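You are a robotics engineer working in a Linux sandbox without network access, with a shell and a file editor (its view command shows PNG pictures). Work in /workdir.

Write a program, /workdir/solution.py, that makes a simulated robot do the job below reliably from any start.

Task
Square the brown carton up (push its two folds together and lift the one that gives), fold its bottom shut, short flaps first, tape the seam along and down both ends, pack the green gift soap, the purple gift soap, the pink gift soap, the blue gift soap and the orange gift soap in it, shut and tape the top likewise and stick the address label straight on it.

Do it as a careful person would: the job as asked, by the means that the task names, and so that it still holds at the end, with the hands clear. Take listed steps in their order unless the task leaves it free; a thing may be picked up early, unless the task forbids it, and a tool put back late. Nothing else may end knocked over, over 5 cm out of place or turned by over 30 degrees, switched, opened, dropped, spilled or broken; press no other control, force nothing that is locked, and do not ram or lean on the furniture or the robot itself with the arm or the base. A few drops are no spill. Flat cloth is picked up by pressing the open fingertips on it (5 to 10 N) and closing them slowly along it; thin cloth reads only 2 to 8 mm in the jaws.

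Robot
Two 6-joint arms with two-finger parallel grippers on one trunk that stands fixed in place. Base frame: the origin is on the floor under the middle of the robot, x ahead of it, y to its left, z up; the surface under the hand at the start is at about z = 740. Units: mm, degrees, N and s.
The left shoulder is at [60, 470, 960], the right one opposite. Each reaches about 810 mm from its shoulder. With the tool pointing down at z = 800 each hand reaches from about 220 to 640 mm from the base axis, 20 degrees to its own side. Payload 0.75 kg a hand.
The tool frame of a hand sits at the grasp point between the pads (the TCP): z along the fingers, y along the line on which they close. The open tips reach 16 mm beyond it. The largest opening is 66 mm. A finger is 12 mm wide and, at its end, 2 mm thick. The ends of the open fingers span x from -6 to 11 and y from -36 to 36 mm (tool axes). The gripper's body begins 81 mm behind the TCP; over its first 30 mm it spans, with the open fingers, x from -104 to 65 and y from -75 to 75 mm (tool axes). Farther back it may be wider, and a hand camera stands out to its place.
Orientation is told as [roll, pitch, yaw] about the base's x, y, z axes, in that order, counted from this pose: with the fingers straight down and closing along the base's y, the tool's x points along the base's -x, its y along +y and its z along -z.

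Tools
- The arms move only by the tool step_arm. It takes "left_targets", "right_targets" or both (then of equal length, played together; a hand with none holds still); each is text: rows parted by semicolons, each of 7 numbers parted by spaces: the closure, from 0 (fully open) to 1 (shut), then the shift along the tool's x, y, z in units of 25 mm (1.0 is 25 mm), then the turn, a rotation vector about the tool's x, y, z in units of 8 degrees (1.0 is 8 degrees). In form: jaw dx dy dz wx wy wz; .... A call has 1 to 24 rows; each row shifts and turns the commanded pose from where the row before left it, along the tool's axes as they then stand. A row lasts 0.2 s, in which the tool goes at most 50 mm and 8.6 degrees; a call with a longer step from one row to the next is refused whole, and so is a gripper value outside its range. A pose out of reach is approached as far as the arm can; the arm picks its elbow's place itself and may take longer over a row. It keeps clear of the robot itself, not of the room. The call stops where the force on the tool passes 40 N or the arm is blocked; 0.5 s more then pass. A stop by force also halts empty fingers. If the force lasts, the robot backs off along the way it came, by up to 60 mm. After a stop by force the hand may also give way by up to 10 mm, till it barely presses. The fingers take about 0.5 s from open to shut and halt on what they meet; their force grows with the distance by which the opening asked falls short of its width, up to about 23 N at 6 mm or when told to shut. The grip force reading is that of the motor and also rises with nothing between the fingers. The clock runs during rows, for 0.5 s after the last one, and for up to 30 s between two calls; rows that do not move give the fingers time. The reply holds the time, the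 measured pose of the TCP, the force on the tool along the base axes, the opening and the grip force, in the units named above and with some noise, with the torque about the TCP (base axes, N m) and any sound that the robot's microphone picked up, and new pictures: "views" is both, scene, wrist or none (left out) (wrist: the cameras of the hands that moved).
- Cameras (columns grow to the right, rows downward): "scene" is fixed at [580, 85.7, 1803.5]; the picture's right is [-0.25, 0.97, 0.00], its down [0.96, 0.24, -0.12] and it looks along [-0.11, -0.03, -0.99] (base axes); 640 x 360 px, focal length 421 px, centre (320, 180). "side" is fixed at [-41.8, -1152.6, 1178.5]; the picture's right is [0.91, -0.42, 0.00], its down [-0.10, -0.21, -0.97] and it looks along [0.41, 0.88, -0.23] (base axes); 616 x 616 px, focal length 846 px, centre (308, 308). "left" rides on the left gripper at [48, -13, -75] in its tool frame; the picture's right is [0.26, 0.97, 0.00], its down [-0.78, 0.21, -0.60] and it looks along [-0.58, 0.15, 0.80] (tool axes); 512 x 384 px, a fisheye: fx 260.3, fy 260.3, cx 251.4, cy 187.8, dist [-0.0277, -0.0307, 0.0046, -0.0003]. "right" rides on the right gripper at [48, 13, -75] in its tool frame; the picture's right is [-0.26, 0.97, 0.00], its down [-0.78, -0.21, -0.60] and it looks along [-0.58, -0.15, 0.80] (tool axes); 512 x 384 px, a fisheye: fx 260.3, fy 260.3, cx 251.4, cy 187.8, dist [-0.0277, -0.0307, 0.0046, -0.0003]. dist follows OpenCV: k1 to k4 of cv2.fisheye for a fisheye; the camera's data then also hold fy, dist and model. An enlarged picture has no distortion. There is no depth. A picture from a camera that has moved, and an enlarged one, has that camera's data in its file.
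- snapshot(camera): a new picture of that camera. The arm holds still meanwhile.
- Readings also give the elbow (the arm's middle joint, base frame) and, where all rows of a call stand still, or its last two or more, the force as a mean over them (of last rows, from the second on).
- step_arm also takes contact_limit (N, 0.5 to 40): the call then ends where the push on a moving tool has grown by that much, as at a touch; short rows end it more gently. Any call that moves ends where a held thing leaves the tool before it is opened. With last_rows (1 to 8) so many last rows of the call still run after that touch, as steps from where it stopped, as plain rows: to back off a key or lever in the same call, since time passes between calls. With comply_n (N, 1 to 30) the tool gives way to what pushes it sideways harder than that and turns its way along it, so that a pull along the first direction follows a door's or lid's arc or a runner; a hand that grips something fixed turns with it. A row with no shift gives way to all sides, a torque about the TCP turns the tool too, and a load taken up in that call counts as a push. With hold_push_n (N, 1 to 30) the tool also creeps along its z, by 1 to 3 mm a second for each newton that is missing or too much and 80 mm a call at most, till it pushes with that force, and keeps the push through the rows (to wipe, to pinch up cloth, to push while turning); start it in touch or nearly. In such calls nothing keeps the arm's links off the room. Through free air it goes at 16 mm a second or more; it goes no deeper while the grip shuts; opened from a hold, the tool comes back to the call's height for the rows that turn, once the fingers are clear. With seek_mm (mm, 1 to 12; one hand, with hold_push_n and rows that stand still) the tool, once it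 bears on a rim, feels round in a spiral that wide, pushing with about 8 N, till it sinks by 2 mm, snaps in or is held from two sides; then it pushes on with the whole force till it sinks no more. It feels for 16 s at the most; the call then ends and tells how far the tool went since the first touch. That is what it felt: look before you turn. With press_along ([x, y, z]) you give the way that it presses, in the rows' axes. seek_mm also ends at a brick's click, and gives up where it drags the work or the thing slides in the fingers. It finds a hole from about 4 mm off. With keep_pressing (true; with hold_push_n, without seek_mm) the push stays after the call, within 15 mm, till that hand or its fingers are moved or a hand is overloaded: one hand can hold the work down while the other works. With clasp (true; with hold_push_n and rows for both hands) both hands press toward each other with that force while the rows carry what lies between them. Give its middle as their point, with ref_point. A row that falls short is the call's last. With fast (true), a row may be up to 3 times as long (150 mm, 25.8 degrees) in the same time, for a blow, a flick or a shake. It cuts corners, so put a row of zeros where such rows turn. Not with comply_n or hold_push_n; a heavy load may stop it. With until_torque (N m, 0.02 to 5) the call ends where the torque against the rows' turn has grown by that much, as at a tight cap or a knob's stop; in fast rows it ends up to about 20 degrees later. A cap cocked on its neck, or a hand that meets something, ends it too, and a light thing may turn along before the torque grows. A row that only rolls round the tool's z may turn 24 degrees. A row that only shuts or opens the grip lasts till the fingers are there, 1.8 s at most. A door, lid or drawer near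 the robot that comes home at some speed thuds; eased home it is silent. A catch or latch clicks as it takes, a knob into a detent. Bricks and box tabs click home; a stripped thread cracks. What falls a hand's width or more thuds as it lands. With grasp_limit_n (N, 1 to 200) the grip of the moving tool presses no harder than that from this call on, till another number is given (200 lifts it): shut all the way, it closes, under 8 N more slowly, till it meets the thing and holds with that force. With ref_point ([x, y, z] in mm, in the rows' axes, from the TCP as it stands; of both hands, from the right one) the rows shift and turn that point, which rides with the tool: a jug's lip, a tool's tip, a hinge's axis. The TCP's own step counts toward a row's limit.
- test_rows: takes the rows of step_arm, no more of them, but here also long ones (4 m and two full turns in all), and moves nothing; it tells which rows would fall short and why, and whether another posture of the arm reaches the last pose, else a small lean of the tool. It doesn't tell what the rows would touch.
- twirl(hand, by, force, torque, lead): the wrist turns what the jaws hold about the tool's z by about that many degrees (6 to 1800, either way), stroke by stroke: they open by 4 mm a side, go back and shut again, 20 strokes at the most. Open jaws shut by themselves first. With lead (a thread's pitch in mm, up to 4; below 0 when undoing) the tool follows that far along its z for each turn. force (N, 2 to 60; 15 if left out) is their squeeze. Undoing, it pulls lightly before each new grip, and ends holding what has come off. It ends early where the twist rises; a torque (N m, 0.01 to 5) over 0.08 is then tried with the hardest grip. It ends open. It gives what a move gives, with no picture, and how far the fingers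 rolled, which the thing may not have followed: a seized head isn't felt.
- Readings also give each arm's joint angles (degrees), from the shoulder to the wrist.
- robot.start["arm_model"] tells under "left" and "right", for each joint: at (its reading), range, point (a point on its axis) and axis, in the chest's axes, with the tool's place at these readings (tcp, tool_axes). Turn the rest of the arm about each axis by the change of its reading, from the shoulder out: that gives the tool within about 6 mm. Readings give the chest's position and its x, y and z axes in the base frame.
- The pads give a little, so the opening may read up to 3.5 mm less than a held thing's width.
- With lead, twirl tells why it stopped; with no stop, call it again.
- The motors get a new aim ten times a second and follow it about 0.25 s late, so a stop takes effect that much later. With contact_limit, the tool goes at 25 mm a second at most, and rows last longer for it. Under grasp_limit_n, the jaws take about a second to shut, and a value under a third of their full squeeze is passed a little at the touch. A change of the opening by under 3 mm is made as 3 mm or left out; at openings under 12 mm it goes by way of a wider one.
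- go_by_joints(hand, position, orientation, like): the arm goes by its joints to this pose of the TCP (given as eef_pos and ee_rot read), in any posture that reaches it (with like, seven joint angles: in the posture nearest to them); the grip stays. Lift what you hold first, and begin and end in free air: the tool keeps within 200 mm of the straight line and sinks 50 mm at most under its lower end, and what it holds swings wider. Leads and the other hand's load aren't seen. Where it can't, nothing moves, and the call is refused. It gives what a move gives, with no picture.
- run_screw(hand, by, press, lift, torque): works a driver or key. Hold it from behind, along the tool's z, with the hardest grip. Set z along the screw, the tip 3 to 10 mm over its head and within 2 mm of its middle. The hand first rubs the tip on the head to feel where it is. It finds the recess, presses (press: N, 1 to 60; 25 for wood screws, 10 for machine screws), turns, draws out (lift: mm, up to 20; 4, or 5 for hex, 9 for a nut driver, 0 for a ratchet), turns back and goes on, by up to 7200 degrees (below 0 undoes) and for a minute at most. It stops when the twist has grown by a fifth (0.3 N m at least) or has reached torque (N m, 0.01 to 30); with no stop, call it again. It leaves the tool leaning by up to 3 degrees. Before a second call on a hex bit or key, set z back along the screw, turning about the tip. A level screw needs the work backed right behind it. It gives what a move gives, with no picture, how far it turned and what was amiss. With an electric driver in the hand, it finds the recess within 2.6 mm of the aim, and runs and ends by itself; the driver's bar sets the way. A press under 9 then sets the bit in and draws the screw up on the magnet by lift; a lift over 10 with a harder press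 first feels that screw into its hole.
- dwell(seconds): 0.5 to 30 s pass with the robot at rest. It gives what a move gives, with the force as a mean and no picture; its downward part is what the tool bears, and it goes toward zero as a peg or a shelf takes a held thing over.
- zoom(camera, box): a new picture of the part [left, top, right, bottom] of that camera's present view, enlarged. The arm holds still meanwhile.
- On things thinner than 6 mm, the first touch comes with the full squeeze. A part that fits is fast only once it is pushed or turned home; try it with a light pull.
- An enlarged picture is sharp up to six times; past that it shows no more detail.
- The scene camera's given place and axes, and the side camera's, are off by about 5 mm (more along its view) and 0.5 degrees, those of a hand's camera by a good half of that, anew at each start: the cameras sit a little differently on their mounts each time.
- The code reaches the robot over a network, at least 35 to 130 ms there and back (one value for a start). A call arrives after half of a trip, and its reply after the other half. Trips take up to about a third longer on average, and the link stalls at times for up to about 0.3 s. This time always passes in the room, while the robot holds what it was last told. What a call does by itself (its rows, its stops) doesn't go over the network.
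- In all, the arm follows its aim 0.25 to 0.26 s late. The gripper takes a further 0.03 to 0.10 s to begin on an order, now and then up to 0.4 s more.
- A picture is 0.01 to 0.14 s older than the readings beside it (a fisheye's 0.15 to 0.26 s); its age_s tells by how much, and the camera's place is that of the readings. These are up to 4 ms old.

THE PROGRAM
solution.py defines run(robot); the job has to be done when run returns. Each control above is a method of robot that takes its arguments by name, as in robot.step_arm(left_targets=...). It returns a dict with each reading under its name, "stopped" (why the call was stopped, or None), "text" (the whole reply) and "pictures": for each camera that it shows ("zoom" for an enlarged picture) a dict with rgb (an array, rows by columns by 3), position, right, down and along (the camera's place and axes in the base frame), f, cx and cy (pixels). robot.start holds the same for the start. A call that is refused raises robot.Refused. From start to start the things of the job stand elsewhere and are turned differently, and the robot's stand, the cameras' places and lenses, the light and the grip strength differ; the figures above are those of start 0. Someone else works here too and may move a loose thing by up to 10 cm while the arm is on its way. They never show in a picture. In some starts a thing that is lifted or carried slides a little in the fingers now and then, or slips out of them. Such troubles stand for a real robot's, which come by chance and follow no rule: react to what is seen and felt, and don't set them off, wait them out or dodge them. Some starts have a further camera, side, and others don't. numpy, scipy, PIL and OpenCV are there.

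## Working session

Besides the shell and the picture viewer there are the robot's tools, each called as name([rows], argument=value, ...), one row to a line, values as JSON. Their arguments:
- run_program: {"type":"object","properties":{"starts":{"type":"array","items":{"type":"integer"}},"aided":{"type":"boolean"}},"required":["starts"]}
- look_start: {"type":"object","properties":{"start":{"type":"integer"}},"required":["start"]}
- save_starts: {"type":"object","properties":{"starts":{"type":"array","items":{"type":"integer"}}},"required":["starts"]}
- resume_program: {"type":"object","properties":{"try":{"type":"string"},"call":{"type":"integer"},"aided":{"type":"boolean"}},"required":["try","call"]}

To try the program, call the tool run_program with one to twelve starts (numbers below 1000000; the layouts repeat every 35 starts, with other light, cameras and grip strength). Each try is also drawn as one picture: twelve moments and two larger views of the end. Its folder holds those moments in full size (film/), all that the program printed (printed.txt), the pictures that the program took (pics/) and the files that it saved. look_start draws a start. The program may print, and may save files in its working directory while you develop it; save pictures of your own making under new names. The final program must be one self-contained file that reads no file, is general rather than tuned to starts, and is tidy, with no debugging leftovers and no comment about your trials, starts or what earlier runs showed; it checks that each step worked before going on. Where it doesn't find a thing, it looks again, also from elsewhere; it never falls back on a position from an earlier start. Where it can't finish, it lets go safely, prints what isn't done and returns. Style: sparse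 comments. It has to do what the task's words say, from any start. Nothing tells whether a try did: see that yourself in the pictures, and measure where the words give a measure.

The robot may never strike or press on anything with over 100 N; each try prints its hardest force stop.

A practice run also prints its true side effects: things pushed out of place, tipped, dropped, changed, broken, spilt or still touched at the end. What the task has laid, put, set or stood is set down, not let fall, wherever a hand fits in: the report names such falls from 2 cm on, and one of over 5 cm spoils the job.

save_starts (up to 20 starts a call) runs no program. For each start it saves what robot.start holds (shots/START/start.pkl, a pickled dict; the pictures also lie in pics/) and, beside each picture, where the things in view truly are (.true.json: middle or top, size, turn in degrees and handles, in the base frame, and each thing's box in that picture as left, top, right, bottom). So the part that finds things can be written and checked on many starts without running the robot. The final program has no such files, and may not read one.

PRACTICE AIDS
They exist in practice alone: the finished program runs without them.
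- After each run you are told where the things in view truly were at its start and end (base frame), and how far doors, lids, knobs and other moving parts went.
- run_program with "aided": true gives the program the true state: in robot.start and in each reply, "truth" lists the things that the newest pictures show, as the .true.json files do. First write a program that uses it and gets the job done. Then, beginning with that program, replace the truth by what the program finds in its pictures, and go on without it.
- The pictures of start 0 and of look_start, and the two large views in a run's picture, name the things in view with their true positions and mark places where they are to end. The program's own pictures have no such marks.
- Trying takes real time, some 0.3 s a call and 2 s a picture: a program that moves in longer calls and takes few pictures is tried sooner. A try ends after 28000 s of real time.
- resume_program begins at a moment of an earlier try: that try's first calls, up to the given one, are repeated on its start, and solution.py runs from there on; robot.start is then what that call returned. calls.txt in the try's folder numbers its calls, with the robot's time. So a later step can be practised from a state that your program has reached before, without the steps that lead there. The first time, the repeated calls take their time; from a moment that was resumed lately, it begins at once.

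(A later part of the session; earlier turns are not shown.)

```bash
cd /workdir && cat f/g_job.py
```

```text
# ----------------------------------------------------------------------------------------- the job

TRIES = 4


class Job:
    def __init__(self, robot):
        self.rig = Rig(robot)
        self.eye = Eye(self.rig)
        self.left, self.right = self.rig.arms
        self.carton = self.ledge = self.pinch = None
        self.inside_without = {}

    def steps(self):
        return [("find the things", self.survey), ("square the carton", self.square),
                ("stand it bottom up", self.stand_up), ("fold the bottom's short flaps", self.fold_short_flaps),
                ("fold the bottom's long flaps", self.fold_long_flaps), ("tape the bottom", self.tape),
                ("turn the carton over", self.turn_over), ("move it to the soaps", lambda: self.drag(self.packing_place, 90)),
                ("break its flaps in", self.break_in),
                *((f"pack the {colour} soap", lambda colour=colour: self.pack(colour)) for colour in WRAPPERS),
                ("spread its flaps", self.spread),
                ("move it back", lambda: self.drag(self.taping_place, self.taping_angle)), ("fold the top", self.fold_top),
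                ("tape the top", self.tape), ("stick the label on", self.stick_label)]

    def attempt(self, step):
        """After trouble: let go, see how the carton has been left, and try again."""
        for failures in range(TRIES):
            try:
                if failures and self.carton:
                    self.look(*self.possible_states(), corner=12, flaps=28)
                return step()
            except Trouble:
                for arm in self.rig.arms:
                    arm.let_go()
                if failures == TRIES - 1:
                    raise

    def possible_states(self):
        box = self.carton
        if box.stance == LYING:
            return [box, *(Carton(LYING, box.top, box.angle, corner) for corner in (2, 25, 50, 75, 95)),
                    Carton(ON_FLAPS, self.taping_place, self.taping_angle)]
        rolled = [Carton(stance, self.turning_place, 90) for stance in (ON_END, STANDING) if stance != box.stance]
        return [box, *rolled, *(box.folded(short, short, left, right) for short, left, right in (
            (0, 0, 0), (50, 0, -25), (90, 0, 0), (85, 50, -25), (85, 52, 52), (90, 90, 90)))]

    def look(self, *expected, corner=0, flaps=0):
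        """Find the carton in one of the expected states, from which its corner and flaps may differ that far."""
        def fits(edges):
            for guess in expected:
                moved = guess.fitted(edges, 130, 35)[0]
                for start, shift, part in ((guess, 20, 1), (guess, 8, .25), (moved, 8, 1)):
                    carton, score = start.fitted(edges, shift, shift / 2, part * corner, part * np.array(flaps))
                    yield score * np.interp(norm(carton.top - guess.top), (15, 45), (1, .82)), carton

        def finder(picture):
            score, carton = max(fits(Edges(picture, expected[0].middle)), key=lambda fit: fit[0])
            return carton if score > .23 else None

        expected = expected or [self.carton]
        self.rig.carton = expected[0]
        self.rig.tuck()
        self.carton = self.rig.carton = self.eye.find("the carton", finder, expected[0].middle, 480)
        return self.carton

    def survey(self):
        for arm in self.rig.arms:
            drawn_in = arm.q + vec(0, -12, 12, 0, 0, 0)
            arm.jump(drawn_in, drawn_in)
        self.rig.tuck()
        self.eye.survey()
        self.label = self.find_label(vec(390, -420, LABEL_TOP), 200)
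        self.soaps = self.find_soaps()
        self.right_bound = self.label.at(80, 198)[1]
        self.left_bound = self.soap_corners()[:, 1].min()
        self.look(Carton(LYING, (420, (self.right_bound + self.left_bound) / 2 + 60), 0, 2))
        self.edge, self.rig.card = find_bounds(self.eye.overview(), self.carton)
        self.gun_home = self.find_gun()
        ahead, beside_gun = max(self.edge + 102, 385), self.right_bound + 215
        before_card = np.clip(self.rig.card.middle[0] - 220, max(self.edge + 102, 366), ahead)
        self.taping_place = vec(before_card, max(self.right_bound + 137, .7 * self.right_bound + 83, -105), TABLE)
        self.taping_angle = bearing(self.taping_place - self.right.shoulder)
        self.turning_place = vec(ahead, max(beside_gun, min(35, self.left_bound - 205)), TABLE)
        self.packing_place = vec(ahead, min(max(beside_gun, 35), self.left_bound - 98), TABLE)

    def soap_corners(self):
        return np.array([soap.at(a, b) for soap in self.soaps.values() for a in (-39, 39) for b in (-25, 25)])

    def find_label(self, near, span, angle=0):
        return self.eye.find("the label", lambda picture: find_label(picture, near, span, angle), near, 2 * span + 170)

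    def find_gun(self):
        near = self.label.at(50, 120, -40)
        return self.eye.find("the tape gun", lambda picture: find_gun(picture, near), near, 380)

    def find_soaps(self):
        """All the soaps, by the colours of their wrappers."""
        def finder(picture):
            soaps = find_soaps(picture, near, 310)
            return len(soaps) == len(WRAPPERS) and (soaps, picture)

        near = vec(490, 350, SOAP_TOP)
        soaps, picture = self.eye.find("one of the soaps", finder, near, 620)
        likenesses = np.array([likeness(picture, soap) for soap in soaps])
        if likenesses.max(axis=1).min() < .1:
            picture = self.eye.from_hand(np.mean([soap.middle for soap in soaps], axis=0))
            likenesses += [likeness(picture, soap) for soap in soaps]
        _, order = linear_sum_assignment(-likenesses.T)
        return {colour: soaps[index] for colour, index in zip(WRAPPERS, order)}

    # ------------------------------------------------------------------------------------ squaring

    def square(self):
        if self.carton.corner > 72:
            return
        for _ in range(3):
            flat, goal = self.carton, self.squaring_place()
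            if flat.corner > 20 or max(norm(flat.at(u, 0, 0) - goal.at(u, 0, 0)) for u in (-260, 110)) < 7:
                break
            self.slide(flat, goal)
            self.look(goal)
        self.pin()
        flat = self.look()
        self.lift_fold(flat)
        self.unpin(flat)
        if self.look(Carton(LYING, flat.top, flat.angle, 88), flat, corner=20).corner < 72:
            raise Trouble("the carton is not square")

    def squaring_place(self):
        """As clear as may be of the card, the robot's deck, the tape board and the soaps."""
        def crowding(flat):
            along, across = ((soaps - flat.top) @ axis for axis in (flat.u, flat.n))
            beyond = card.ahead(flat.corners).max()
            gaps = (-.3 * (beyond + 3), -2 * (beyond - 9),
                    flat.at(-22, -121, 0)[0] - max(330, self.edge + 16),
                    flat.at(-271, -91, 0)[1] - self.right_bound - 24,
                    along[np.abs(across) < 150].min(initial=160) / 2 - 80)
            return -np.minimum(gaps, 0).sum()

        card, soaps = self.rig.card, self.soap_corners()
        return min((Carton(LYING, (x, self.right_bound + y), angle, 2) for angle in (0, card.angle / 2, card.angle)
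                    for x in np.arange(max(470, self.edge + 140), 415, -2) for y in (300, 295, 305, 310)), key=crowding)

    def slide(self, flat, goal):
        """Move the flat carton with a fingertip of each hand pressed on it; one end may lie up on a board."""
        def pose(arm, part):
            along = 85 if arm is self.left else -225
            at = flat.at(along, across, 12) * (1 - part) + goal.at(along, across, 12) * part
            return To(at, aim(bearing(at - arm.shoulder), 77), 1)

        across = np.clip(390 - flat.top[0], -35, 35)
        for arm in self.rig.arms:
            arm.approach(pose(arm, 0).by(UP * 12), pose(arm, 1), back=UP * 100)
        self.rig.move({arm: [pose(arm, 0).pushing(-6 * UP)] for arm in self.rig.arms}, speed=20)
        for part in np.linspace(0, 1, 6):
            self.rig.move({arm: [pose(arm, part).by(UP * max(arm.at[2] - TABLE - 15, 0))] for arm in self.rig.arms}, speed=40)
        for _ in range(2):
            self.rig.move({arm: [To(arm.goal.at + level(pose(arm, 1).at - arm.at, 0)), To()] for arm in self.rig.arms})
        self.rig.move({arm: [To(arm.at + UP * 8, push=ZERO), To(arm.at + UP * 110)] for arm in self.rig.arms}, speed=70)

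    def pin(self):
        """Hold the lowest wall down by the narrow ledge of its flap that the flap above leaves bare.

        The hand leans back as far as the robot's deck allows, or the rising flaps would meet it.
        """
        flat, arm, ledge = self.carton, self.left, self.ledge
        force = 2 * flat.n - 13 * UP

        def pose(across, z, rot):
            return To(level(flat.at(-22, across, 0), z), rot, 1)

        rots = [aim(flat.angle + azimuth, dip, 90) for dip in range(41, 55) for azimuth in (6, 12, 18)]
        rots = [rot for rot in rots if norm(arm.wrist(pose(-117, TABLE, rot))) < REACH] or rots
        arm.travel(*(pose(across, TABLE + up, aim(flat.angle + 8, 46, 90)) for across, up in ((-115, 150), (-125, 0))))
        behind, pinning = (arm.first_allowed(pose(across, TABLE + 3, rot).pushing(push) for rot in rots).rot
                           for across, push in ((-126, ZERO), (-117, force)))
        if ledge is None:
            arm.go(pose(-100, TABLE + 23, pinning))
            ledge = arm.feel(22) - 8
            arm.shift(UP * 12, speed=40)
        arm.go(pose(-126, ledge + 18, behind), speed=60)
        arm.go(pose(-125, ledge + 3, behind), speed=20)
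        arm.move(pose(-116, ledge + 3, pinning), pose(-113, ledge - 1.5, pinning), speed=15, spin=10)
        arm.press(force)
        if not -2.4 < arm.at[2] - ledge < 3:
            raise Trouble("the finger missed the ledge")
        arm.busy, self.ledge = True, ledge

    def lift_fold(self, flat):
        """Hook a finger under the far fold and take it over, well past upright, as it springs back."""
        arm, other = self.right, self.left
        arm.tip = vec(0, -33, 16)
        off_tape_roll = np.interp((self.gun_home.at(*HUB) - flat.at(-351, -91, 0))[0], (50, 95), (62, 88))

        def pose(along, up, dip=60):
            azimuth = flat.angle + np.interp(up, (25, 90), (off_tape_roll, 88))
            return To(flat.at(along, -91, up), frame(aim(azimuth, dip)[:, 2], UP), 0)

        def over(angle):
            radius, dip = np.interp(angle, (85, 120), (146, 130)), np.interp(angle, (90, 135), (60, 46))
            return pose(-110 - radius * cos(angle), 2 + radius * sin(angle), dip)

        arm.approach(pose(-271, 18), over(90), over(140), back=UP * 120)
        for along in (-271, -279, -264):
            arm.go(pose(along, 18), speed=30)
            height = arm.feel(26) - TABLE + 1.5
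            if height < 9:
                break
            arm.move(pose(along, 22), speed=30)
        else:
            raise Trouble("there is no bare table beside the carton")
        arm.go(pose(along, height + 4), pose(along, height), speed=15)
        arm.move(pose(-255, height), To(push=3 * flat.u), speed=15)
        pinning, pinned, angles = other.force[2], other.at[2], np.linspace(12, 138, 10)
        for angle in angles:
            arm.move(over(angle - 7), over(angle), speed=40)
            if other.force[2] < pinning - 10 or abs(other.at[2] - pinned) > 2.6:
                arm.move(*(over(back).pushing(ZERO) for back in angles[angles <= angle][::-1]))
                raise Trouble("the carton is caught or has slipped from under the finger")
        self.rig.wait(12)
        arm.move(*(over(angle).pushing(ZERO) for angle in np.arange(128, 75, -10)), speed=70)
        arm.shift(UP * 70 - flat.u * 20)
        arm.empty()

    def unpin(self, flat):
        """The flap's edge may have wedged itself between the fingertips."""
        arm = self.left
        arm.shift(UP * 7, speed=40)
        arm.grip(.78)
        arm.shift(UP * 10 - flat.n * 5, UP * 35 - flat.n * 5, UP * 70 - flat.n * 25)
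        arm.busy = False

    def stand_up(self):
        """Take the lying carton by its upper flap and stand it at the taping place, bottom up."""
        tube, arm = self.carton, self.left
        if tube.stance != LYING:
            return
        goal = Carton(ON_FLAPS, self.taping_place, self.taping_angle)
        arm.tip = ZERO
        grip = To(level(tube.middle, TABLE + 152) + tube.u * 55 - tube.n * 98, aim(tube.angle - 22, 0, 90), 0)
        carried = [tube.tumbled(tube.middle + (goal.top - tube.middle) * t ** 2,
                                rot_z((goal.angle - tube.angle) * t ** 2) @ turn(tube.u, 90 * t), 24)(grip).shut()
                   for t in np.linspace(0, 1, 13)]
        back = -grip.rot[:, 2]
        arm.approach(grip.by(back * 50 + UP * 26), grip, *carried, back=UP * 60)
        arm.go(grip.by(back * 28 + UP * 22), grip.by(back * 12 + UP * 4), grip, speed=50)
        arm.grip(1, rows=5)
        if not 1 < arm.gap < 8:
            raise Trouble("the flap is not in the jaws")
        arm.load = .09
        arm.go(*carried)
        arm.move(carried[-1].by(-UP * 24), speed=20)
        arm.empty()
        arm.grip(.4)
        arm.shift(UP * 75)
        self.look(goal, corner=12, flaps=6)

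    # ------------------------------------------------------------------------- folding the bottom

    def fold_short_flaps(self):
        """Both at once, so that the light carton stays put, and far past level, as they spring back."""
        self.put_back()
        box = self.carton
        across = max(20, (norm((box.top - self.right.shoulder)[:2]) - 500) / 3)

        def pose(arm, angle, off=3):
            inward, length = arm.side * box.u, np.interp(angle, (40, 100, 150), (52, 44, 40))
            at = box.at(-arm.side * 111, across, -6) + flap_point(inward, angle, length, off)
            if arm is self.right:
                slant = tan(15) * box.n + tan(np.interp(angle, (0, 80, 150), (3, 8, 0))) * inward
            else:
                slant = tan(10) * box.n + tan(np.interp(angle, (0, 90, 150), (25, 20, 2))) * inward
            return To(at, frame(slant - UP, box.u), 1)

        angles = np.linspace(0, 150, 11)
        for arm in self.rig.arms:
            arm.approach(pose(arm, 0, 30), pose(arm, 60), pose(arm, 150), back=UP * 55 - box.u * arm.side * 20)
        self.rig.follow({arm: [pose(arm, angle) for angle in angles] for arm in self.rig.arms})
        self.rig.wait(6)
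        self.rig.move({arm: [pose(arm, angle).pushing(ZERO) for angle in (140, 120, 100, 80, 60)]
                       + [pose(arm, 60).by(UP * 80 - box.u * arm.side * 15)] for arm in self.rig.arms})
        if self.look(box.folded(90, 90, 0, 0), corner=6, flaps=(40, 40, 8, 8)).flaps[:2].min() < 50:
            raise Trouble("a short flap stands up")

    def on_long_flap(self, arm, angle, along=20, off=3):
        box, length = self.carton, np.interp(angle, (30, 85), (58, 48))
        at = box.at(along, -arm.side * SHORT, -2) + flap_point(arm.side * box.n, angle, length, off)
        return To(at, aim(box.angle + (30 if arm is self.right else 225), 38), 1)

    def fold_long_flaps(self):
        self.put_back()
        box, pose = self.carton, self.on_long_flap
        for arm in self.rig.arms:
            arm.approach(pose(arm, 0, off=25), pose(arm, 85), back=UP * 70 - arm.side * (box.n + box.u) * 20)
        self.rig.follow({arm: [pose(arm, angle) for angle in np.linspace(-5, 85, 9)[1:]] for arm in self.rig.arms})
        self.leave_long_flaps()

    def leave_long_flaps(self):
        """After a while, so that they take a set."""
        box, pose = self.carton, self.on_long_flap
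        self.rig.wait(5)
        self.rig.move({arm: [pose(arm, angle).pushing(ZERO) for angle in (80, 60, 40)]
                       + [pose(arm, 40).by(UP * 55 - arm.side * (box.n + box.u) * 25)] for arm in self.rig.arms})
        outcomes = [box.folded(85, 85, *long) for long in ((52, 52), (52, -12), (-12, 52))]
        if self.look(*outcomes, flaps=(0, 0, 25, 25)).flaps[2:].min() < 35:
            raise Trouble("a long flap stands up")

    def brace(self):
        """Where the left hand holds the shut carton, beside the seam."""
        return To(self.carton.at(10, 58, 0), aim(self.carton.angle + 215, 48), 1)

    # -------------------------------------------------------------------------------------- taping

    def tape(self):
        """What one strip has left bare gets another strip over it."""
        ends = set()
        for _ in range(3):
            self.put_back()
            lying = self.find_gun()
            self.hold_shut()
            gun = self.take_gun(lying)
            try:
                self.run_tape(gun, ends)
            finally:
                self.put_gun(gun)
            box = self.look(self.carton.folded(90, 90, 90, 90))
            if len(ends) == 2 and taped_part(self.eye.close_up(box.top, 300), box) > .93:
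                return
        raise Trouble("the tape does not cover the seam and its ends")

    def hold_shut(self):
        box, arm = self.carton, self.left

        def pose(up):
            return To(box.at(92, 0, up), aim(box.angle - 90, 48), 0)

        arm.approach(pose(70), pose(0), back=UP * 20)
        self.rig.follow({arm: [pose(up) for up in (45, 30, 15, 5)]}, tries=2)
        arm.hold_down(pose(0), 18)
        arm.busy = True
        if arm.at[2] > box.top[2] + 14:
            raise Trouble("the flaps do not go down")

    def take_gun(self, gun):
        """A light grip lets the gun's head sink until its handle bears on the hand; then the grip tightens."""
        arm = self.right
        arm.tip = ZERO
        off_feeder = np.interp((gun.at(44, 0) - self.label.at(44, 0))[1], (99, 111, 117), (16, 4, 1))
        grip = To(gun.at(42, 0, -6), turn(heading(gun.angle), -off_feeder) @ aim(gun.angle, 72, 180), .4)
        arm.approach(grip.by(UP * 70), grip, back=UP * 70)
        seen = refined(self.eye.glance(arm), gun, HANDLE, 12, 3)
        if not seen:
            raise Trouble("the gun's handle is not under the hand")
        grip, gun = gun.carrying(grip, seen), seen
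        arm.go(grip.by(UP * 43), speed=50)
        arm.lower(grip.by(UP * 3))
        arm.go(grip, speed=25)
        arm.grip(1, rows=8, grasp_limit_n=12)
        if not 15 < arm.gap < 34:
            raise Trouble("the gun's handle is not in the jaws")
        arm.load = .4
        arm.move(*(To(gun.at(226 - 184 * cos(angle), 0, 184 * sin(angle) - 6)) for angle in (12, 24, 36)), speed=60)
        arm.shift(UP * 15, speed=60)
        arm.grip(1, rows=5, grasp_limit_n=200)
        arm.shift(UP * 80)
        if not 15 < arm.gap < 27:
            raise Trouble("the gun slipped")
        arm.busy = True
        return Gun(arm, self.eye, self.carton)

    def run_tape(self, gun, ends):
        """Up one end, along the seam and down the other end; `ends` gathers those that have taken the tape."""
        box, other, brace = self.carton, self.left, self.brace()
        gun.bring()
        laid, cuts = gun.stroke(FIRST_END, -46, -2, 0 if FIRST_END in ends else 2), gun.cuts
        gun.over_first_edge()
        if not gun.stroke(SEAM, -91, 30, 3):
            raise Trouble("the tape does not stick to the flaps")
        if laid and gun.cuts == cuts:
            ends.add(FIRST_END)
        other.move(To(push=ZERO), To(box.at(105, 20, 45)), To(jaw=1))
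        other.glide([other.posture(brace.by(box.u * 40 + box.n * 12 + UP * 45), brace)])
        other.go(brace.by(UP * 20))
        other.hold_down(brace, 19)
        cuts, laid = gun.cuts, gun.stroke(SEAM, 30, 103, 2)
        gun.over_last_edge()
        whole = laid and gun.cuts == cuts
        if gun.stroke(LAST_END, -16, -60, 0 if LAST_END in ends else 2) and whole:
            ends.add(LAST_END)
        gun.cut()

    def put_gun(self, gun):
        arm, other, home = self.right, self.left, self.gun_home

        def pose(angle):
            return To(home.at(220 - 182 * cos(angle), 9, 184 * sin(angle) - 7), aim(home.angle, 72, 180))

        if arm.gap < 15:
            raise Trouble("the gun slipped")
        other.shift(UP * 40, UP * 60)
        other.busy = False
        self.rig.tuck(other)
        for _ in range(TRIES):
            with suppress(Trouble):
                gun.leave()
                break
        arm.tip = ZERO
        gun.carry(pose(0).by(UP * 220), pose(0))
        arm.go(pose(31).by(UP * 25))
        arm.move(pose(31), pose(27), speed=30)
        arm.grip(1, grasp_limit_n=9)
        arm.load = .2
        arm.move(*map(pose, (21, 14, 7, 0)), speed=30)
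        arm.load = 0
        arm.grip(.45, rows=4, grasp_limit_n=200)
        arm.shift(UP * 30 - arm.rot[:, 2] * 60, UP * 80)
        arm.empty()
        arm.busy = False
```

```bash
cd /workdir && cat mont.py | head -30; cd runs/135_start127/pics; python3 /workdir/mont.py /workdir/v/a.png 4 0.6 574_zoom.png 591_zoom.png 606_zoom.png 623_zoom.png 580_zoom.png 594_zoom.png 611_zoom.png 628_zoom.png; cat 580_zoom.json; echo; cat 628_zoom.json
```

```text
import sys
from PIL import Image, ImageDraw
def mont(files,out,cols=3,scale=1.0,labels=None):
    ims=[Image.open(f).convert('RGB') if isinstance(f,str) else f for f in files]
    w=max(i.width for i in ims);h=max(i.height for i in ims)
    w=int(w*scale);h=int(h*scale)
    rows=(len(ims)+cols-1)//cols
    M=Image.new('RGB',(w*cols,h*rows))
    for k,i in enumerate(ims):
        i=i.resize((int(i.width*scale),int(i.height*scale)),Image.LANCZOS)
        d=ImageDraw.Draw(i); d.text((3,3),labels[k] if labels else (files[k][-40:] if isinstance(files[k],str) else str(k)),fill=(255,255,0))
        M.paste(i,((k%cols)*w,(k//cols)*h))
    M.save(out)
if __name__=='__main__':
    mont(sys.argv[4:],sys.argv[1],int(sys.argv[2]),float(sys.argv[3]))
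{"position": [654.5, 500.1, 874.7], "right": [0.7435, 0.6447, 0.1772], "down": [0.0712, -0.34, 0.9377], "along": [0.6649, -0.6846, -0.2987], "f": 119.4, "cx": 255.8, "cy": 255.8, "age_s": 0.191}
{"position": [656.6, 497.2, 858.5], "right": [0.6796, 0.7243, 0.1162], "down": [0.0835, -0.2338, 0.9687], "along": [0.7288, -0.6486, -0.2193], "f": 119.4, "cx": 255.8, "cy": 255.8, "age_s": 0.185}
```

View /workdir/v/a.png

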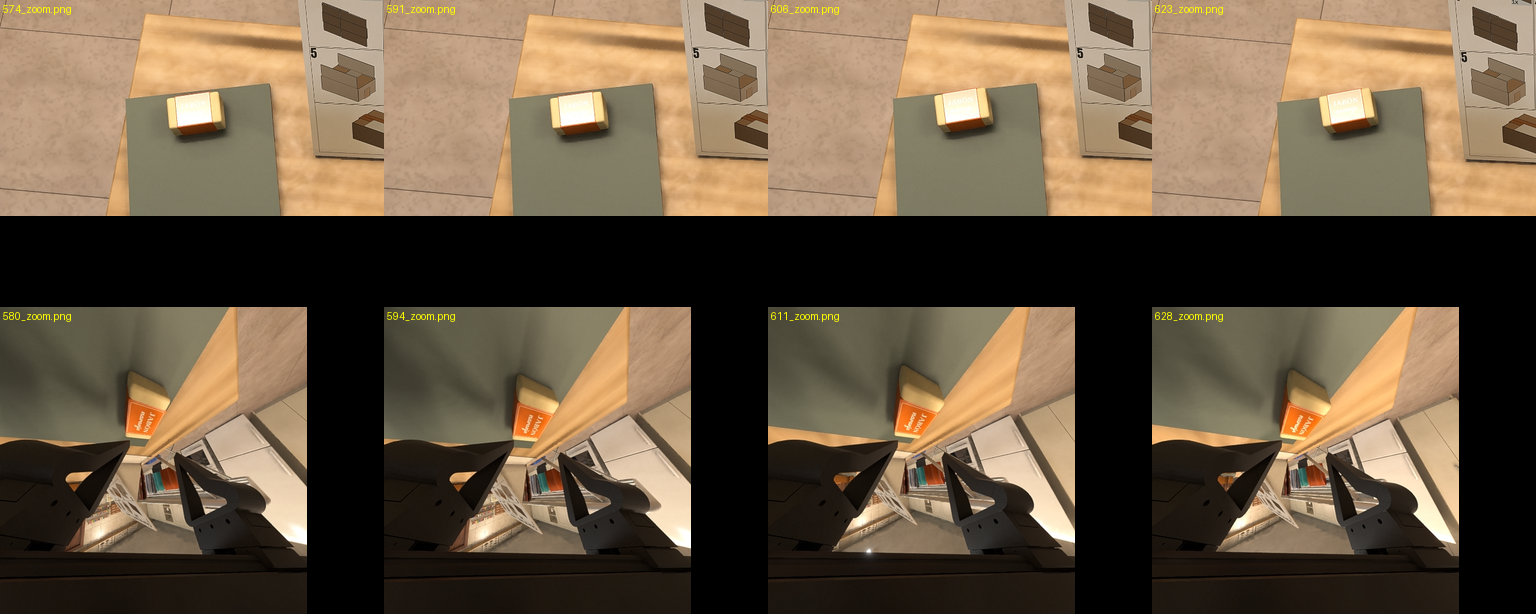

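```bash
cd /workdir && cat f/c_pic.py f/e_see.py f/i_run.py; cat dev/over.py dev/log.py
```

```text
# ---------------------------------------------------------------------------------------- pictures

class Picture:
    def __init__(self, data, error=np.zeros(6)):
        self.rgb = np.asarray(data["rgb"])
        self.place = vec(*data["position"]) + error[:3]
        self.axes = np.array([data[name] for name in ("right", "down", "along")], float) @ turn(error[3:]).T
        self.focal, self.centre = data["f"], vec(data["cx"], data["cy"])

    def pixel(self, points):
        local = (points - self.place) @ self.axes.T
        return self.centre + self.focal * local[..., :2] / np.maximum(local[..., 2:], 1)

    def scale(self, point):
        """Pixels to the millimetre."""
        return self.focal / ((point - self.place) @ self.axes[2])

    def point(self, pixels, z):
        rays = (pixels - self.centre) / self.focal @ self.axes[:2] + self.axes[2]
        return self.place + rays * (z - self.place[2]) / rays[..., 2:]

    def colours(self, points):
        return cv2.remap(self.rgb, np.float32(self.pixel(points)), None, cv2.INTER_LINEAR,
                         borderMode=cv2.BORDER_REPLICATE).astype(np.float32)


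def grid(centre, angle, half_length, half_width, step):
    """Level points round `centre`: rows follow each other along `angle`, columns to the left of it."""
    along, across = (np.arange(-half, half + step / 2, step)[:, None] for half in (half_length, half_width))
    return centre + (along * heading(angle))[:, None] + across * heading(angle + 90)


def polygon(corners, shape):
    mask = np.zeros(shape, np.uint8)
    cv2.fillConvexPoly(mask, cv2.convexHull(np.round(corners * 16).astype(np.int32)), 255, cv2.LINE_AA, 4)
    return mask.astype(np.float32) / 255


class Eye:
    """The scene camera. It is tied to the arms by the fingertips that it has seen."""

    SPREAD = np.r_[[6] * 3, [.5] * 3, [1.3, .4, .4, 3, 1.7, 3] * 2]
    SHOWN = ((67, 51, 69, -72, 81, 73), (76, 47, 87, -99, 52, 85), (61, 42, 98, 26, -32, 27),
             (41, 58, 64, -102, -71, 18), (29, 35, 101, -81, -53, 47))

    def __init__(self, rig):
        self.rig, self.error = rig, np.zeros(6)
        self.whole = rig.robot.start["pictures"]["scene"]
        self.sights = []

    def overview(self):
        return Picture(self.rig.call("snapshot", camera="scene")["pictures"]["scene"], self.error)

    def zoom(self, point, span):
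        whole = Picture(self.whole, self.error)
        size = vec(*whole.rgb.shape[1::-1])
        half = size / 2 * min(span * whole.scale(point) / size[1], 1)
        middle = np.clip(whole.pixel(point), half, size - half)
        box = [int(value) for value in (*middle - half, *middle + half)]
        return self.rig.call("zoom", camera="scene", box=box)["pictures"]["zoom"]

    def close_up(self, point, span):
        return Picture(self.zoom(point, span), self.error)

    def glance(self, arm):
        """A picture of what lies before a hand's fingers."""
        data = self.rig.call("zoom", camera=arm.name, box=[56, 0, 456, 300])["pictures"]["zoom"]
        (tcp, rot, _), (read_tcp, read_rot, _) = arm.forward(arm.q), arm.forward(arm.q - arm.zero)
        place, twist = vec(*data["position"]), rot @ read_rot.T
        return Picture(data, np.r_[tcp + twist @ (place - read_tcp) - place, turn_between(np.eye(3), twist)])

    def from_hand(self, point):
        arm = min(self.rig.arms, key=lambda arm: norm(point - arm.shoulder) + 1000 * arm.busy)
        rot = aim(bearing(point - arm.shoulder), 86)
        arm.empty()
        arm.travel(To(point + rot @ vec(130, 0, -160), rot, 0))
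        arm.grip(0, rows=1)
        picture = self.glance(arm)
        self.rig.tuck(arm)
        return picture

    def find(self, name, finder, point, span):
        """What `finder` makes of a picture of a place; failing that, of a wider one, then of one from a hand."""
        for view in (lambda: self.close_up(point, span), lambda: self.close_up(point, 1.5 * span),
                     lambda: self.from_hand(point)):
            found = finder(view())
            if found:
                return found
        raise Trouble(f"{name} was not found")

    def survey(self):
        def tied(arm):
            return sum(sight[0] is arm for sight in self.sights) >= 3

        for arm in self.rig.arms:
            for q in () if tied(arm) else self.SHOWN:
                self.show(arm, q)
            self.rig.tuck(arm)
            if not tied(arm):
                raise Trouble(f"the scene camera did not see the {arm.name} fingers")

    def show(self, arm, q):
        arm.row = arm.row._replace(jaw=0)
        arm.glide(arm.route(vec(*q)))
        arm.grip(0, rows=1)
        data = self.zoom(arm.at, 190)
        pixels = find_fingertips(Picture(data, self.error), *arm.forward(arm.q)[:2])
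        if pixels is not None:
            self.sights.append((arm, arm.q, data, pixels))
            self.refit()

    def refit(self):
        def misfit(errors):
            self.error, self.rig.left.zero, self.rig.right.zero = np.split(errors * self.SPREAD, 3)
            misses = []
            for arm, q, data, pixels in self.sights:
                tcp, rot, _ = arm.forward(q)
                picture = Picture(data, self.error)
                first, second = (picture.pixel(tcp + OPEN_TIPS @ rot.T) - pixels) / picture.scale(tcp)
                misses += [*(first + second) / 2, *(first - second)]
            return np.r_[errors, 2.5 * np.arcsinh(np.array(misses) / 2.5)]

        misfit(least_squares(misfit, np.zeros(18)).x)


OPEN_TIPS = np.array([(2.7, -34, 13.3), (2.7, 34, 13.3)])


def find_fingertips(picture, tcp, rot):
    """The pixels of the open fingers' two tips, dark against wood or card."""
    scale = picture.scale(tcp)
    half, span, play = (int(mm * scale) for mm in (30, 45, 4))
    warmth = picture.rgb @ np.float32([1, 0, -.8])
    places, matches = picture.pixel(tcp + OPEN_TIPS @ rot.T), []
    for side, tip, place in zip((-1, 1), OPEN_TIPS, places):
        def finger(length, grow):
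            sections = ((grow, 5, -1, 1), (-length, 5 + .35 * length, .07 * length - 1, .48 * length + 1))
            corners = [(a * (x + grow), side * y, z) for z, x, inside, outside in sections
                       for a in (-1, 1) for y in (inside - grow, outside + grow)]
            return polygon(picture.pixel(tcp + (tip + corners) @ rot.T) - place + half, (2 * half + 1,) * 2)

        inner, outer = finger(16, 0), finger(16, 3) * (1 - finger(40, 0))
        patch = cv2.getRectSubPix(warmth, (2 * (half + span) + 1,) * 2, tuple(place))
        low, high = np.percentile(patch, [3, 80])
        behind = np.clip((patch - low) / (high - low) * 4 - 1.5, 0, 1).astype(np.float32)
        matches.append(cv2.matchTemplate(behind, outer / outer.sum() - inner / inner.sum(), cv2.TM_CCORR))
    both = sum(cv2.dilate(match, np.ones((2 * play + 1,) * 2)) for match in matches)
    near = polygon(cv2.minMaxLoc(both)[3] + (play + 1) * vec((-1, -1), (-1, 1), (1, -1), (1, 1)), both.shape)
    peaks = [cv2.minMaxLoc(match * near) for match in matches]
    if min(peak[1] for peak in peaks) > .55:
        return places + np.array([peak[3] for peak in peaks]) - span


# ------------------------------------------------------------------------------ things on the table

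LABEL_TOP, HANDLE_HEIGHT, HUB_TOP, SOAP_TOP = 824, 778, 807, 779
HUB = (122, 29)                                             # from the middle of the gun's handle
WRAPPERS = {"green": 85, "purple": 295, "pink": 345, "blue": 220, "orange": 22}


def mean_over(image, step, angle, along, across):
    """At each cell of a grid, the image's mean over a turned rectangle that is given from that cell."""
    half = int(norm([np.abs(along).max(), np.abs(across).max()]) / step) + 1
    corners = np.array([rot_z(angle) @ vec(a, b, 0) for a in along for b in across])[:, 1::-1]
    kernel = polygon(corners / step + half, (2 * half + 1,) * 2)
    return cv2.filter2D(image, -1, kernel / kernel.sum())


def lighter_than_around(image, step, angle, parts, length, width):
    around = [mean_over(image, step, angle, along, across) for s in (-1, 1) for along, across in (
        (s * vec(length / 2 + 3, length / 2 + 10), vec(-.4, .4) * width),
        (vec(-.45, .45) * length, s * vec(width / 2 + 3, width / 2 + 10)))]
    inside = [mean_over(image, step, angle, vec(*part), vec(-.4, .4) * width) for part in parts]
    return np.min(inside, axis=0) - np.mean(around, axis=0) - np.std(around, axis=0)


SOAP = block(77, 49, SOAP_TOP - 28, SOAP_TOP - 1)
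HANDLE = block(129, 21, HANDLE_HEIGHT - 15, HANDLE_HEIGHT + 15)


def refined(picture, thing, shape, shift=8, swing=10, least=.25):
    guess = vec(*thing.middle[:2], thing.angle)
    state, score = Edges(picture, thing.middle).fit(shape, guess, vec(shift, shift, swing), vec(1, 1, .7))
    return Thing(level(state, thing.middle[2]), state[2]) if score > least else None


def find_label(picture, near, span, angle=0):
    """The white label, within `span` of a place and with its length within 20 degrees of `angle`."""
    points, angles = grid(near, 0, span + 80, span + 80, 3), angle + np.arange(-20, 21, 5)
    white = np.log(picture.colours(points)[..., 2] + 30)
    contrast = np.array([lighter_than_around(white, 3, a, ((-50, 0), (0, 50)), 114, 76) for a in angles])
    contrast[:, norm(points - near, axis=2) > span] = 0
    which, *cell = np.unravel_index(contrast.argmax(), contrast.shape)
    if contrast.max() > .15:
        return refined(picture, Thing(points[tuple(cell)], angles[which]), block(114, 76, near[2], near[2]))


def find_gun(picture, near):
    """The lying tape gun: the middle of its red handle, and the way from there along it to the roller."""
    points = grid(level(near, HANDLE_HEIGHT), 0, 280, 200, 2)
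    red, green, blue = picture.colours(points).transpose(2, 0, 1)
    mask = ((green < .6 * red) & (green - blue < .22 * (red - blue)) & (red > 35)).astype(np.uint8)
    mask = cv2.morphologyEx(cv2.morphologyEx(mask, cv2.MORPH_CLOSE, np.ones((2, 2))), cv2.MORPH_OPEN, np.ones((3, 3)))
    handles, hubs = [], []
    for contour in cv2.findContours(mask, cv2.RETR_EXTERNAL, cv2.CHAIN_APPROX_SIMPLE)[0]:
        (column, row), sides, _ = cv2.minAreaRect(contour)
        middle, (width, length) = points[0, 0] + 2 * vec(row, column, 0), 2 * np.sort(sides)
        if 105 < length < 165 and 14 < width < 52:
            handles.append(middle)
        elif 58 < width and length < 88:
            hubs.append(picture.point(picture.pixel(middle), HUB_TOP))
    for handle, hub in product(handles, hubs):
        if 108 < norm((hub - handle)[:2]) < 145:
            gun = Thing(handle, bearing(hub - handle) - bearing(HUB))
            return refined(picture, gun, HANDLE, 6, 2)


def find_soaps(picture, near, span):
    """Soaps, by their two bare ends, which are lighter than what lies round them."""
    points, angles = grid(level(near, SOAP_TOP), 0, span, span, 3), np.arange(0, 180, 7.5)
    light = np.log(picture.colours(points)[..., 1] + 20)
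    contrast = np.array([lighter_than_around(light, 3, a, ((-36, -26), (26, 36)), 78, 50) for a in angles])
    soaps = []
    while contrast.max() > .15:
        which, *cell = np.unravel_index(contrast.argmax(), contrast.shape)
        soap = Thing(points[tuple(cell)], angles[which])
        contrast[:, norm(points - soap.middle, axis=2) < 50] = 0
        soaps.append(refined(picture, soap, SOAP, least=.42))
    return [soap for soap in soaps if soap]


def likeness(picture, soap):
    """How much of each wrapper's hue the soap's band shows; glare makes all of them small."""
    rgb = picture.colours(grid(soap.middle, soap.angle, 19, 20, 2))
    hue, saturation, _ = cv2.cvtColor(rgb, cv2.COLOR_RGB2HSV).reshape(-1, 3).T
    return np.array([np.mean(saturation * np.exp(-(wrap(hue - other) / 30) ** 2)) for other in WRAPPERS.values()])


def taped_part(picture, carton):
    """How much of the seam is covered by the tape, which is more orange or shinier than the card beside it."""
    tones = np.log(picture.colours(grid(carton.top, carton.angle + 90, 100, 60, 2)) + 10)
    contrasts = [np.median(half[:, 21:30], axis=1) - np.median(half[:, :13], axis=1) for half in (tones, tones[:, ::-1])]
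    return np.mean(norm(contrasts, axis=2).max(axis=0) > .11)


def find_bounds(picture, carton):
    """How far ahead the table begins, and the foot of the card that stands behind the carton."""
    middle = level(vec(470, carton.at(-75, 0, 0)[1]), TABLE)
    points = grid(middle, 0, 300, 420, 2)
    red, _, blue = cv2.blur(picture.colours(points), (7, 3)).transpose(2, 0, 1)
    x, on_carton = points[:, 0, 0], norm(points - carton.top, axis=2) < 80
    warm = red - blue > .72 * np.median((red - blue)[on_carton])
    grey = 1 - blue / (red + 1) < .72 * np.median((1 - blue / (red + 1))[on_carton])
    grey &= (x > carton.top[0] + 60)[:, None]
    grey[-1] = True
    foot, beside = x[grey.argmax(axis=0)][130:-130], points[0, 130:-130, 1] - middle[1]
    lines = np.array(list(product(x, np.arange(-15, 16))))
    near = np.maximum(4 - np.abs(lines[:, :1] - tan(lines[:, 1:]) * beside - foot), 0)
    ahead, angle = lines[(near * (foot < x[-1])).sum(axis=1).argmax()]
    return np.median(x[warm.argmax(axis=0)]), Thing(vec(ahead, middle[1], TABLE), angle)




def run(robot):
    job = Job(robot)
    steps = job.steps()
    for index, (_, step) in enumerate(steps):
        try:
            job.attempt(step)
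        except Trouble as trouble:
            with suppress(Trouble):
                job.rig.tuck()
            print(f"Stopped, as {trouble}. Not done:", "; ".join(name for name, _ in steps[index:]))
            return
    print("The carton is packed, taped and labelled.")
# ---- development overlay (not part of the final program)
import pickle as _pk, os as _os, json as _js, time as _tm, traceback as _tb
np.set_printoptions(precision=1, suppress=True, linewidth=170)
class Dev:
    r=None; n=0; truth={}; t=0; t0=_tm.time(); tag=''; meta=None
_LOG=open('log.txt','w',buffering=1); import builtins as _bi
def print(*a): _bi.print(*a,file=_LOG)
_call=Rig.call
def _logged(self,tool,**k):
    Dev.n+=1; f=getattr(self.robot,tool)
    class P:
        Refused=self.robot.Refused
        def __getattr__(s,name):
            def g(**kw):
                r=f(**kw); Dev.t=r.get('time_s',Dev.t); Dev.r=r if 'left_force' in r else Dev.r
                for t in r.get('truth',None) or []: Dev.truth[t['name'].replace('brown carton ','')]=dict(t,t=Dev.t,n=Dev.n)
                for cam,p in (r.get('pictures') or {}).items():
                    _os.makedirs('shot',exist_ok=True)
                    _pk.dump(dict({a:b for a,b in p.items() if a!='rgb'},png=cv2.imencode('.png',p['rgb'][...,::-1])[1],camera=kw.get('camera'),truth=r.get('truth'),tag=Dev.tag,meta=Dev.meta),open(f'shot/{Dev.n:04d}.pkl','wb'))
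                for ln in r['text'].split('\n'):
                    if tool not in ('zoom','snapshot','test_rows') and ln.strip() and not ln.startswith(('time_s','left_','right_','chest ','stopped in','stops so far','left joints allow','right joints allow')): print(f'#{Dev.n} NOTE',ln[:150])
                if r['stopped']: print(f'#{Dev.n} STOP',r['stopped'][:80])
                for h in ('left','right'):
                    if tool=='step_arm' and h+'_targets' in kw and (r['stopped'] or norm(r[h+'_force'])>27): print(f'#{Dev.n} FORCE',h[0],round(norm(r[h+'_force'])),np.round(r[h+'_force']),np.delete(r[h+'_joint angles'],2).round(),[f'{f.name}' for f in _tb.extract_stack()[-12:-3] if f.name not in ('g','move','play','call','told','attempt','drive','run','<lambda>','_logged')][-3:])
                return r
            return g
    robot=self.robot; self.robot=P()
    try: return _call(self,tool,**k)
    finally: self.robot=robot
Rig.call=_logged

# ---- development logging
import io as _io, sys as _sys
def fresh(k,age=1): t=Dev.truth.get(k); return t if t and Dev.n-t['n']<age else None
def true_middle():
    for a,b in (('brown carton','back wall'),('left wall','right wall')):
        if fresh(a,4) and fresh(b,4):
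            p,q=vec(*Dev.truth[a]['centre']),vec(*Dev.truth[b]['centre']); return (p+q)/2,p-q,a[0]
    return None,None,None
def hinges():
    K=('right wall','right bottom flap','left bottom flap','front bottom flap','back bottom flap','right top flap','left top flap','front top flap','back top flap')
    v=[f"{Dev.truth[k]['now']:.0f}" if fresh(k,4) else '?' for k in K]; return f"w{v[0]} b[{' '.join(v[1:5])}] t[{' '.join(v[5:])}]"
def say(*a): print(f'#{Dev.n}',*a)
_look=Job.look
def look(s,*expected,**k):
    Dev.tag='look '+Dev.step; e=expected[0] if expected else s.carton; Dev.meta=dict(stance=e.stance,state=e.state,freedom=k,error=s.eye.error)
    c=_look(s,*expected,**k); m,d,w=true_middle(); Dev.meta=None; Dev.tag=Dev.step; err=''
    if m is not None:
        Dev.off=m-c.middle; err=f'true-est {Dev.off}'
        if abs(d[2])<20 and norm(d)>100 and c.stance!=LYING: err+=f' {wrap(bearing(d)-c.angle,90):.0f}'
    say('look',c.stance[:6],c.state.round().astype(int),'moved',(c.state-e.state)[:3].round().astype(int),err,hinges()); return c
Job.look=look
def peek(job,point,span):
    "a picture for me only"
    side=job.rig.robot_pictures.get('side')
    if side is None: return job.eye.zoom(point,span)
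    p=Picture(side); h=min(span*p.scale(point)/2,308); m=np.clip(p.pixel(point),h,616-h); job.rig.call('zoom',camera='side',box=[int(v) for v in (*m-h,*m+h)])
def true_gun(arm):
    g=fresh('red tape gun')
    if not g: return None,None
    hp=vec(*g['handles'][0]); d=vec(*g['centre'])-hp; G0=arm.rot@Dev.held.axes
    def f(r):
        G=turn(r)@G0; return np.r_[G@vec(93.5,17.5,0)-d,2*(acos(G[2,2])-g['tilt']),.03*r]
    G=turn(least_squares(f,ZERO+.01).x)@G0
    return hp+G@vec(232.5,-33,0),G
_move=Arm.move
def move(s,*w,**k):
    _move(s,*w,**k)
    if Dev.zs is not None: Dev.zs.append('%.1f/%.0f'%(s.at[2]-740,Dev.r[s.name+'_force'][2]))
    if _sys._getframe(1).f_code.co_name=='lift_fold' and k.get('speed')==40: Dev.lift.append('%.0f/%.1f/%.0f,%.0f'%(s.rig.left.force[2],s.rig.left.at[2]-740,s.lag[1],s.lag[2]))
    if Dev.gun and norm(s.tip)>100:
        j=Dev.job; b=j.carton; peek(j,s.at+UP*40,380); X,G=true_gun(s); f=lambda v:vec(v@b.u,v@b.n,v[2])
        say('gun goal',f(s.goal.at-b.top).round(),'read',f(s.at-b.top).round(),'F%.0f g%.1f'%(norm(s.row.push),s.gap),*(() if X is None else ('true',f(X-Dev.off*vec(1,1,0)-b.top).round(),'tool',((X-Dev.off*vec(1,1,0)-s.at)@s.rot).round(),'tilt %.0f lean %.0f swing %.0f'%(atan(-f(G[:,0])[0],-G[2,0]),acos(G[2,2])-90,wrap(bearing(G[:,2])-b.angle+180)))))
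Arm.move=move
_feel=Arm.feel
def feel(s,*a,**k):
    Dev.zs=[]
    try: x=_feel(s,*a,**k); return x
    finally: say('felt',s.name,' '.join(Dev.zs)); Dev.zs=None
Dev.zs=None
Arm.feel=feel
_grip=Arm.grip
def grip(s,jaw,*a,**k):
    _grip(s,jaw,*a,**k)
    if jaw==1: say('gap',s.gap,'N',Dev.r[s.name+'_finger_force'],'lag',s.lag)
Arm.grip=grip
_follow=Rig.follow
def follow(s,ways,**k):
    n=Dev.n; _follow(s,ways,**k); b=s.carton; f=lambda v:vec(v@b.u,v@b.n,v[2]).round()
    if Dev.peek: peek(Dev.job,b.top+UP*30,420)
    say('followed',Dev.n-n,*[f'{a.name[0]} at {f(a.at-b.top)} lag {f(a.lag)} push {f(a.row.push)}' for a in ways],*([hinges()] if Dev.peek else []))
Rig.follow=follow
def traced(name):
    f=getattr(Job,name)
    def g(s,*a,**k):
        r=f(s,*a,**k); say('end',name,*[f'{x.name[0]}z{x.at[2]:.0f}' for x in s.rig.arms if x.busy]); return r
    setattr(Job,name,g)
for _n in 'pin hold_shut take_gun put_gun'.split(): traced(_n)
class _P(_pk.Pickler):
    def persistent_id(s,o):
        if o is Dev.robot: return 'robot'
        if isinstance(o,type) and globals().get(o.__name__) is o and o.__module__==Job.__module__: return o.__name__
class _U(_pk.Unpickler):
    def persistent_load(s,i): return Dev.robot if i=='robot' else globals()[i]
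Dev.after=lambda i,job:None; Dev.start=int(_os.getcwd().split('_start')[1]); Dev.peek=False; Dev.step=''; Dev.gun=False; Dev.off=ZERO
def drive(robot,resume=None,last=99,peeks=False):
    "resume=(run folder, step index)"
    Dev.robot=robot; first=0; Dev.troubles=0; Dev.tb=Dev.t=robot.start['time_s']; Dev.peek=peeks
    if resume:
        import glob
        first=resume[1]; Dev.n,Dev.off,job=_U(open(glob.glob(f"/workdir/runs/{resume[0]}_start{_os.getcwd().split('_start')[1]}/ck{first}.pkl")[0],'rb')).load()
        for a in job.rig.arms: a.read(robot.start)
        job.carton=job.rig.carton
    else:
        job=Job(robot); job.rig.robot_pictures=robot.start['pictures']
    Dev.job=job
    for i,(name,step) in list(enumerate(job.steps()))[first:last+1]:
        _P(open(f'ck{i}.pkl','wb')).dump((Dev.n,Dev.off,job)); Dev.step=Dev.tag=name; say('==',i,name,f't{Dev.t:.0f} real{_tm.time()-Dev.t0:.0f}')
        def told():
            if Dev.t-Dev.tb>2700 or Dev.troubles>6: raise RuntimeError('cap')
            try: return step()
            except Trouble as e:
                Dev.troubles+=1; say('TROUBLE',str(e)[:150],[f'{f.name}:{f.lineno}' for f in _tb.extract_tb(e.__traceback__)[1:5]],*[f'{a.name[0]}{a.at.round()} gap{a.gap}' for a in job.rig.arms])
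                try: peek(job,job.carton.middle,600); job.eye.overview(); say(hinges())
                except Exception: pass
                raise
        try: job.attempt(told)
        except Exception as e:
            say('FAILED',repr(e),[f'{f.name}:{f.lineno}' for f in _tb.extract_tb(e.__traceback__)[1:6]])
            try: peek(job,job.carton.middle,600); job.eye.overview(); say(hinges())
            except Exception: pass
            return
        Dev.after(i,job)
        if i==0: say('zero',job.left.zero,job.right.zero,'bounds',round(job.edge),round(job.right_bound),round(job.left_bound),job.rig.card,'n',len(job.eye.sights))
    say('DONE',f't{Dev.t:.0f} real{_tm.time()-Dev.t0:.0f}')


_refined=refined
def refined(picture,thing,shape,*a,**k):
    r=_refined(picture,thing,shape,*a,**k)
    if picture.place[2]<1300 and len(a)==2 and a[0]>10: say('glance',None if r is None else ((r.middle-thing.middle)[:2].round(),round(r.angle-thing.angle)))
    return r
_tp=taped_part
def taped_part(*a): r=_tp(*a); say('taped %.2f'%r); return r
_rt=Job.run_tape
def run_tape(s,gun,ends): _rt(s,gun,ends); say('ends',ends)
Job.run_tape=run_tape
_fl=find_label
def find_label(picture,near,*a):
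    r=_fl(picture,near,*a); say('label',r and ((r.middle-near)[:2].round(),round(r.angle-(a[1] if len(a)>1 else 0),1))); return r

_lf=Job.lift_fold
def lift_fold_(s,f):
    Dev.lift=['dip%.0f %.0f/%.1f'%(acos(s.left.rot[2,2])-90,s.left.force[2],s.left.at[2]-740)]
    try: _lf(s,f)
    finally: say('lift',*Dev.lift)
Job.lift_fold=lift_fold_

_bel=Gun.believe
def believe(s,st): Dev.held=s; _bel(s,st)
Gun.believe=believe
def gun_line(g):
    s,b=g.arm,g.box; X,G=true_gun(s); f=lambda v:vec(v@b.u,v@b.n,v[2])
    out=['goal',f(s.goal.at-b.top).round(),'read',f(s.at-b.top).round(),'F%.0f g%.1f'%(norm(s.row.push),s.gap)]
    if X is not None: out+=['true',f(X-Dev.off*vec(1,1,0)-b.top).round(),Rotation.from_matrix(s.rot.T@G@GUN_IN_HAND.T).as_euler('yzx',True).round(),'tls %.0f %.0f %.0f'%(atan(-f(G[:,0])[0],-G[2,0]),acos(G[2,2])-90,wrap(bearing(G[:,2])-b.angle+180))]
    return out
_see=Gun.see
def see(s,face):
    Dev.meta=dict(q=s.arm.q,zero=s.arm.zero,error=s.eye.error,box=s.box.state,off=Dev.off,prior=s.state); Dev.tag='gun'; Dev.score=0
    try: r=_see(s,face)
    finally: Dev.meta=None; Dev.tag=Dev.step
    say('see',face,s.state.round(),'%.2f'%Dev.score,*gun_line(s)); return r
Gun.see=see
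_fit=Edges.fit
def fit_(s,*a): r=_fit(s,*a); Dev.score=r[1]; return r
Edges.fit=fit_
_st=Gun.stroke
def stroke(s,*a):
    k=len(s.sounds); r=_st(s,*a); n=s.sounds[k:].count('rip'); peek(Dev.job,s.arm.at+UP*40,380); say('stroke',a,r,n,*gun_line(s)); return r
Gun.stroke=stroke
```

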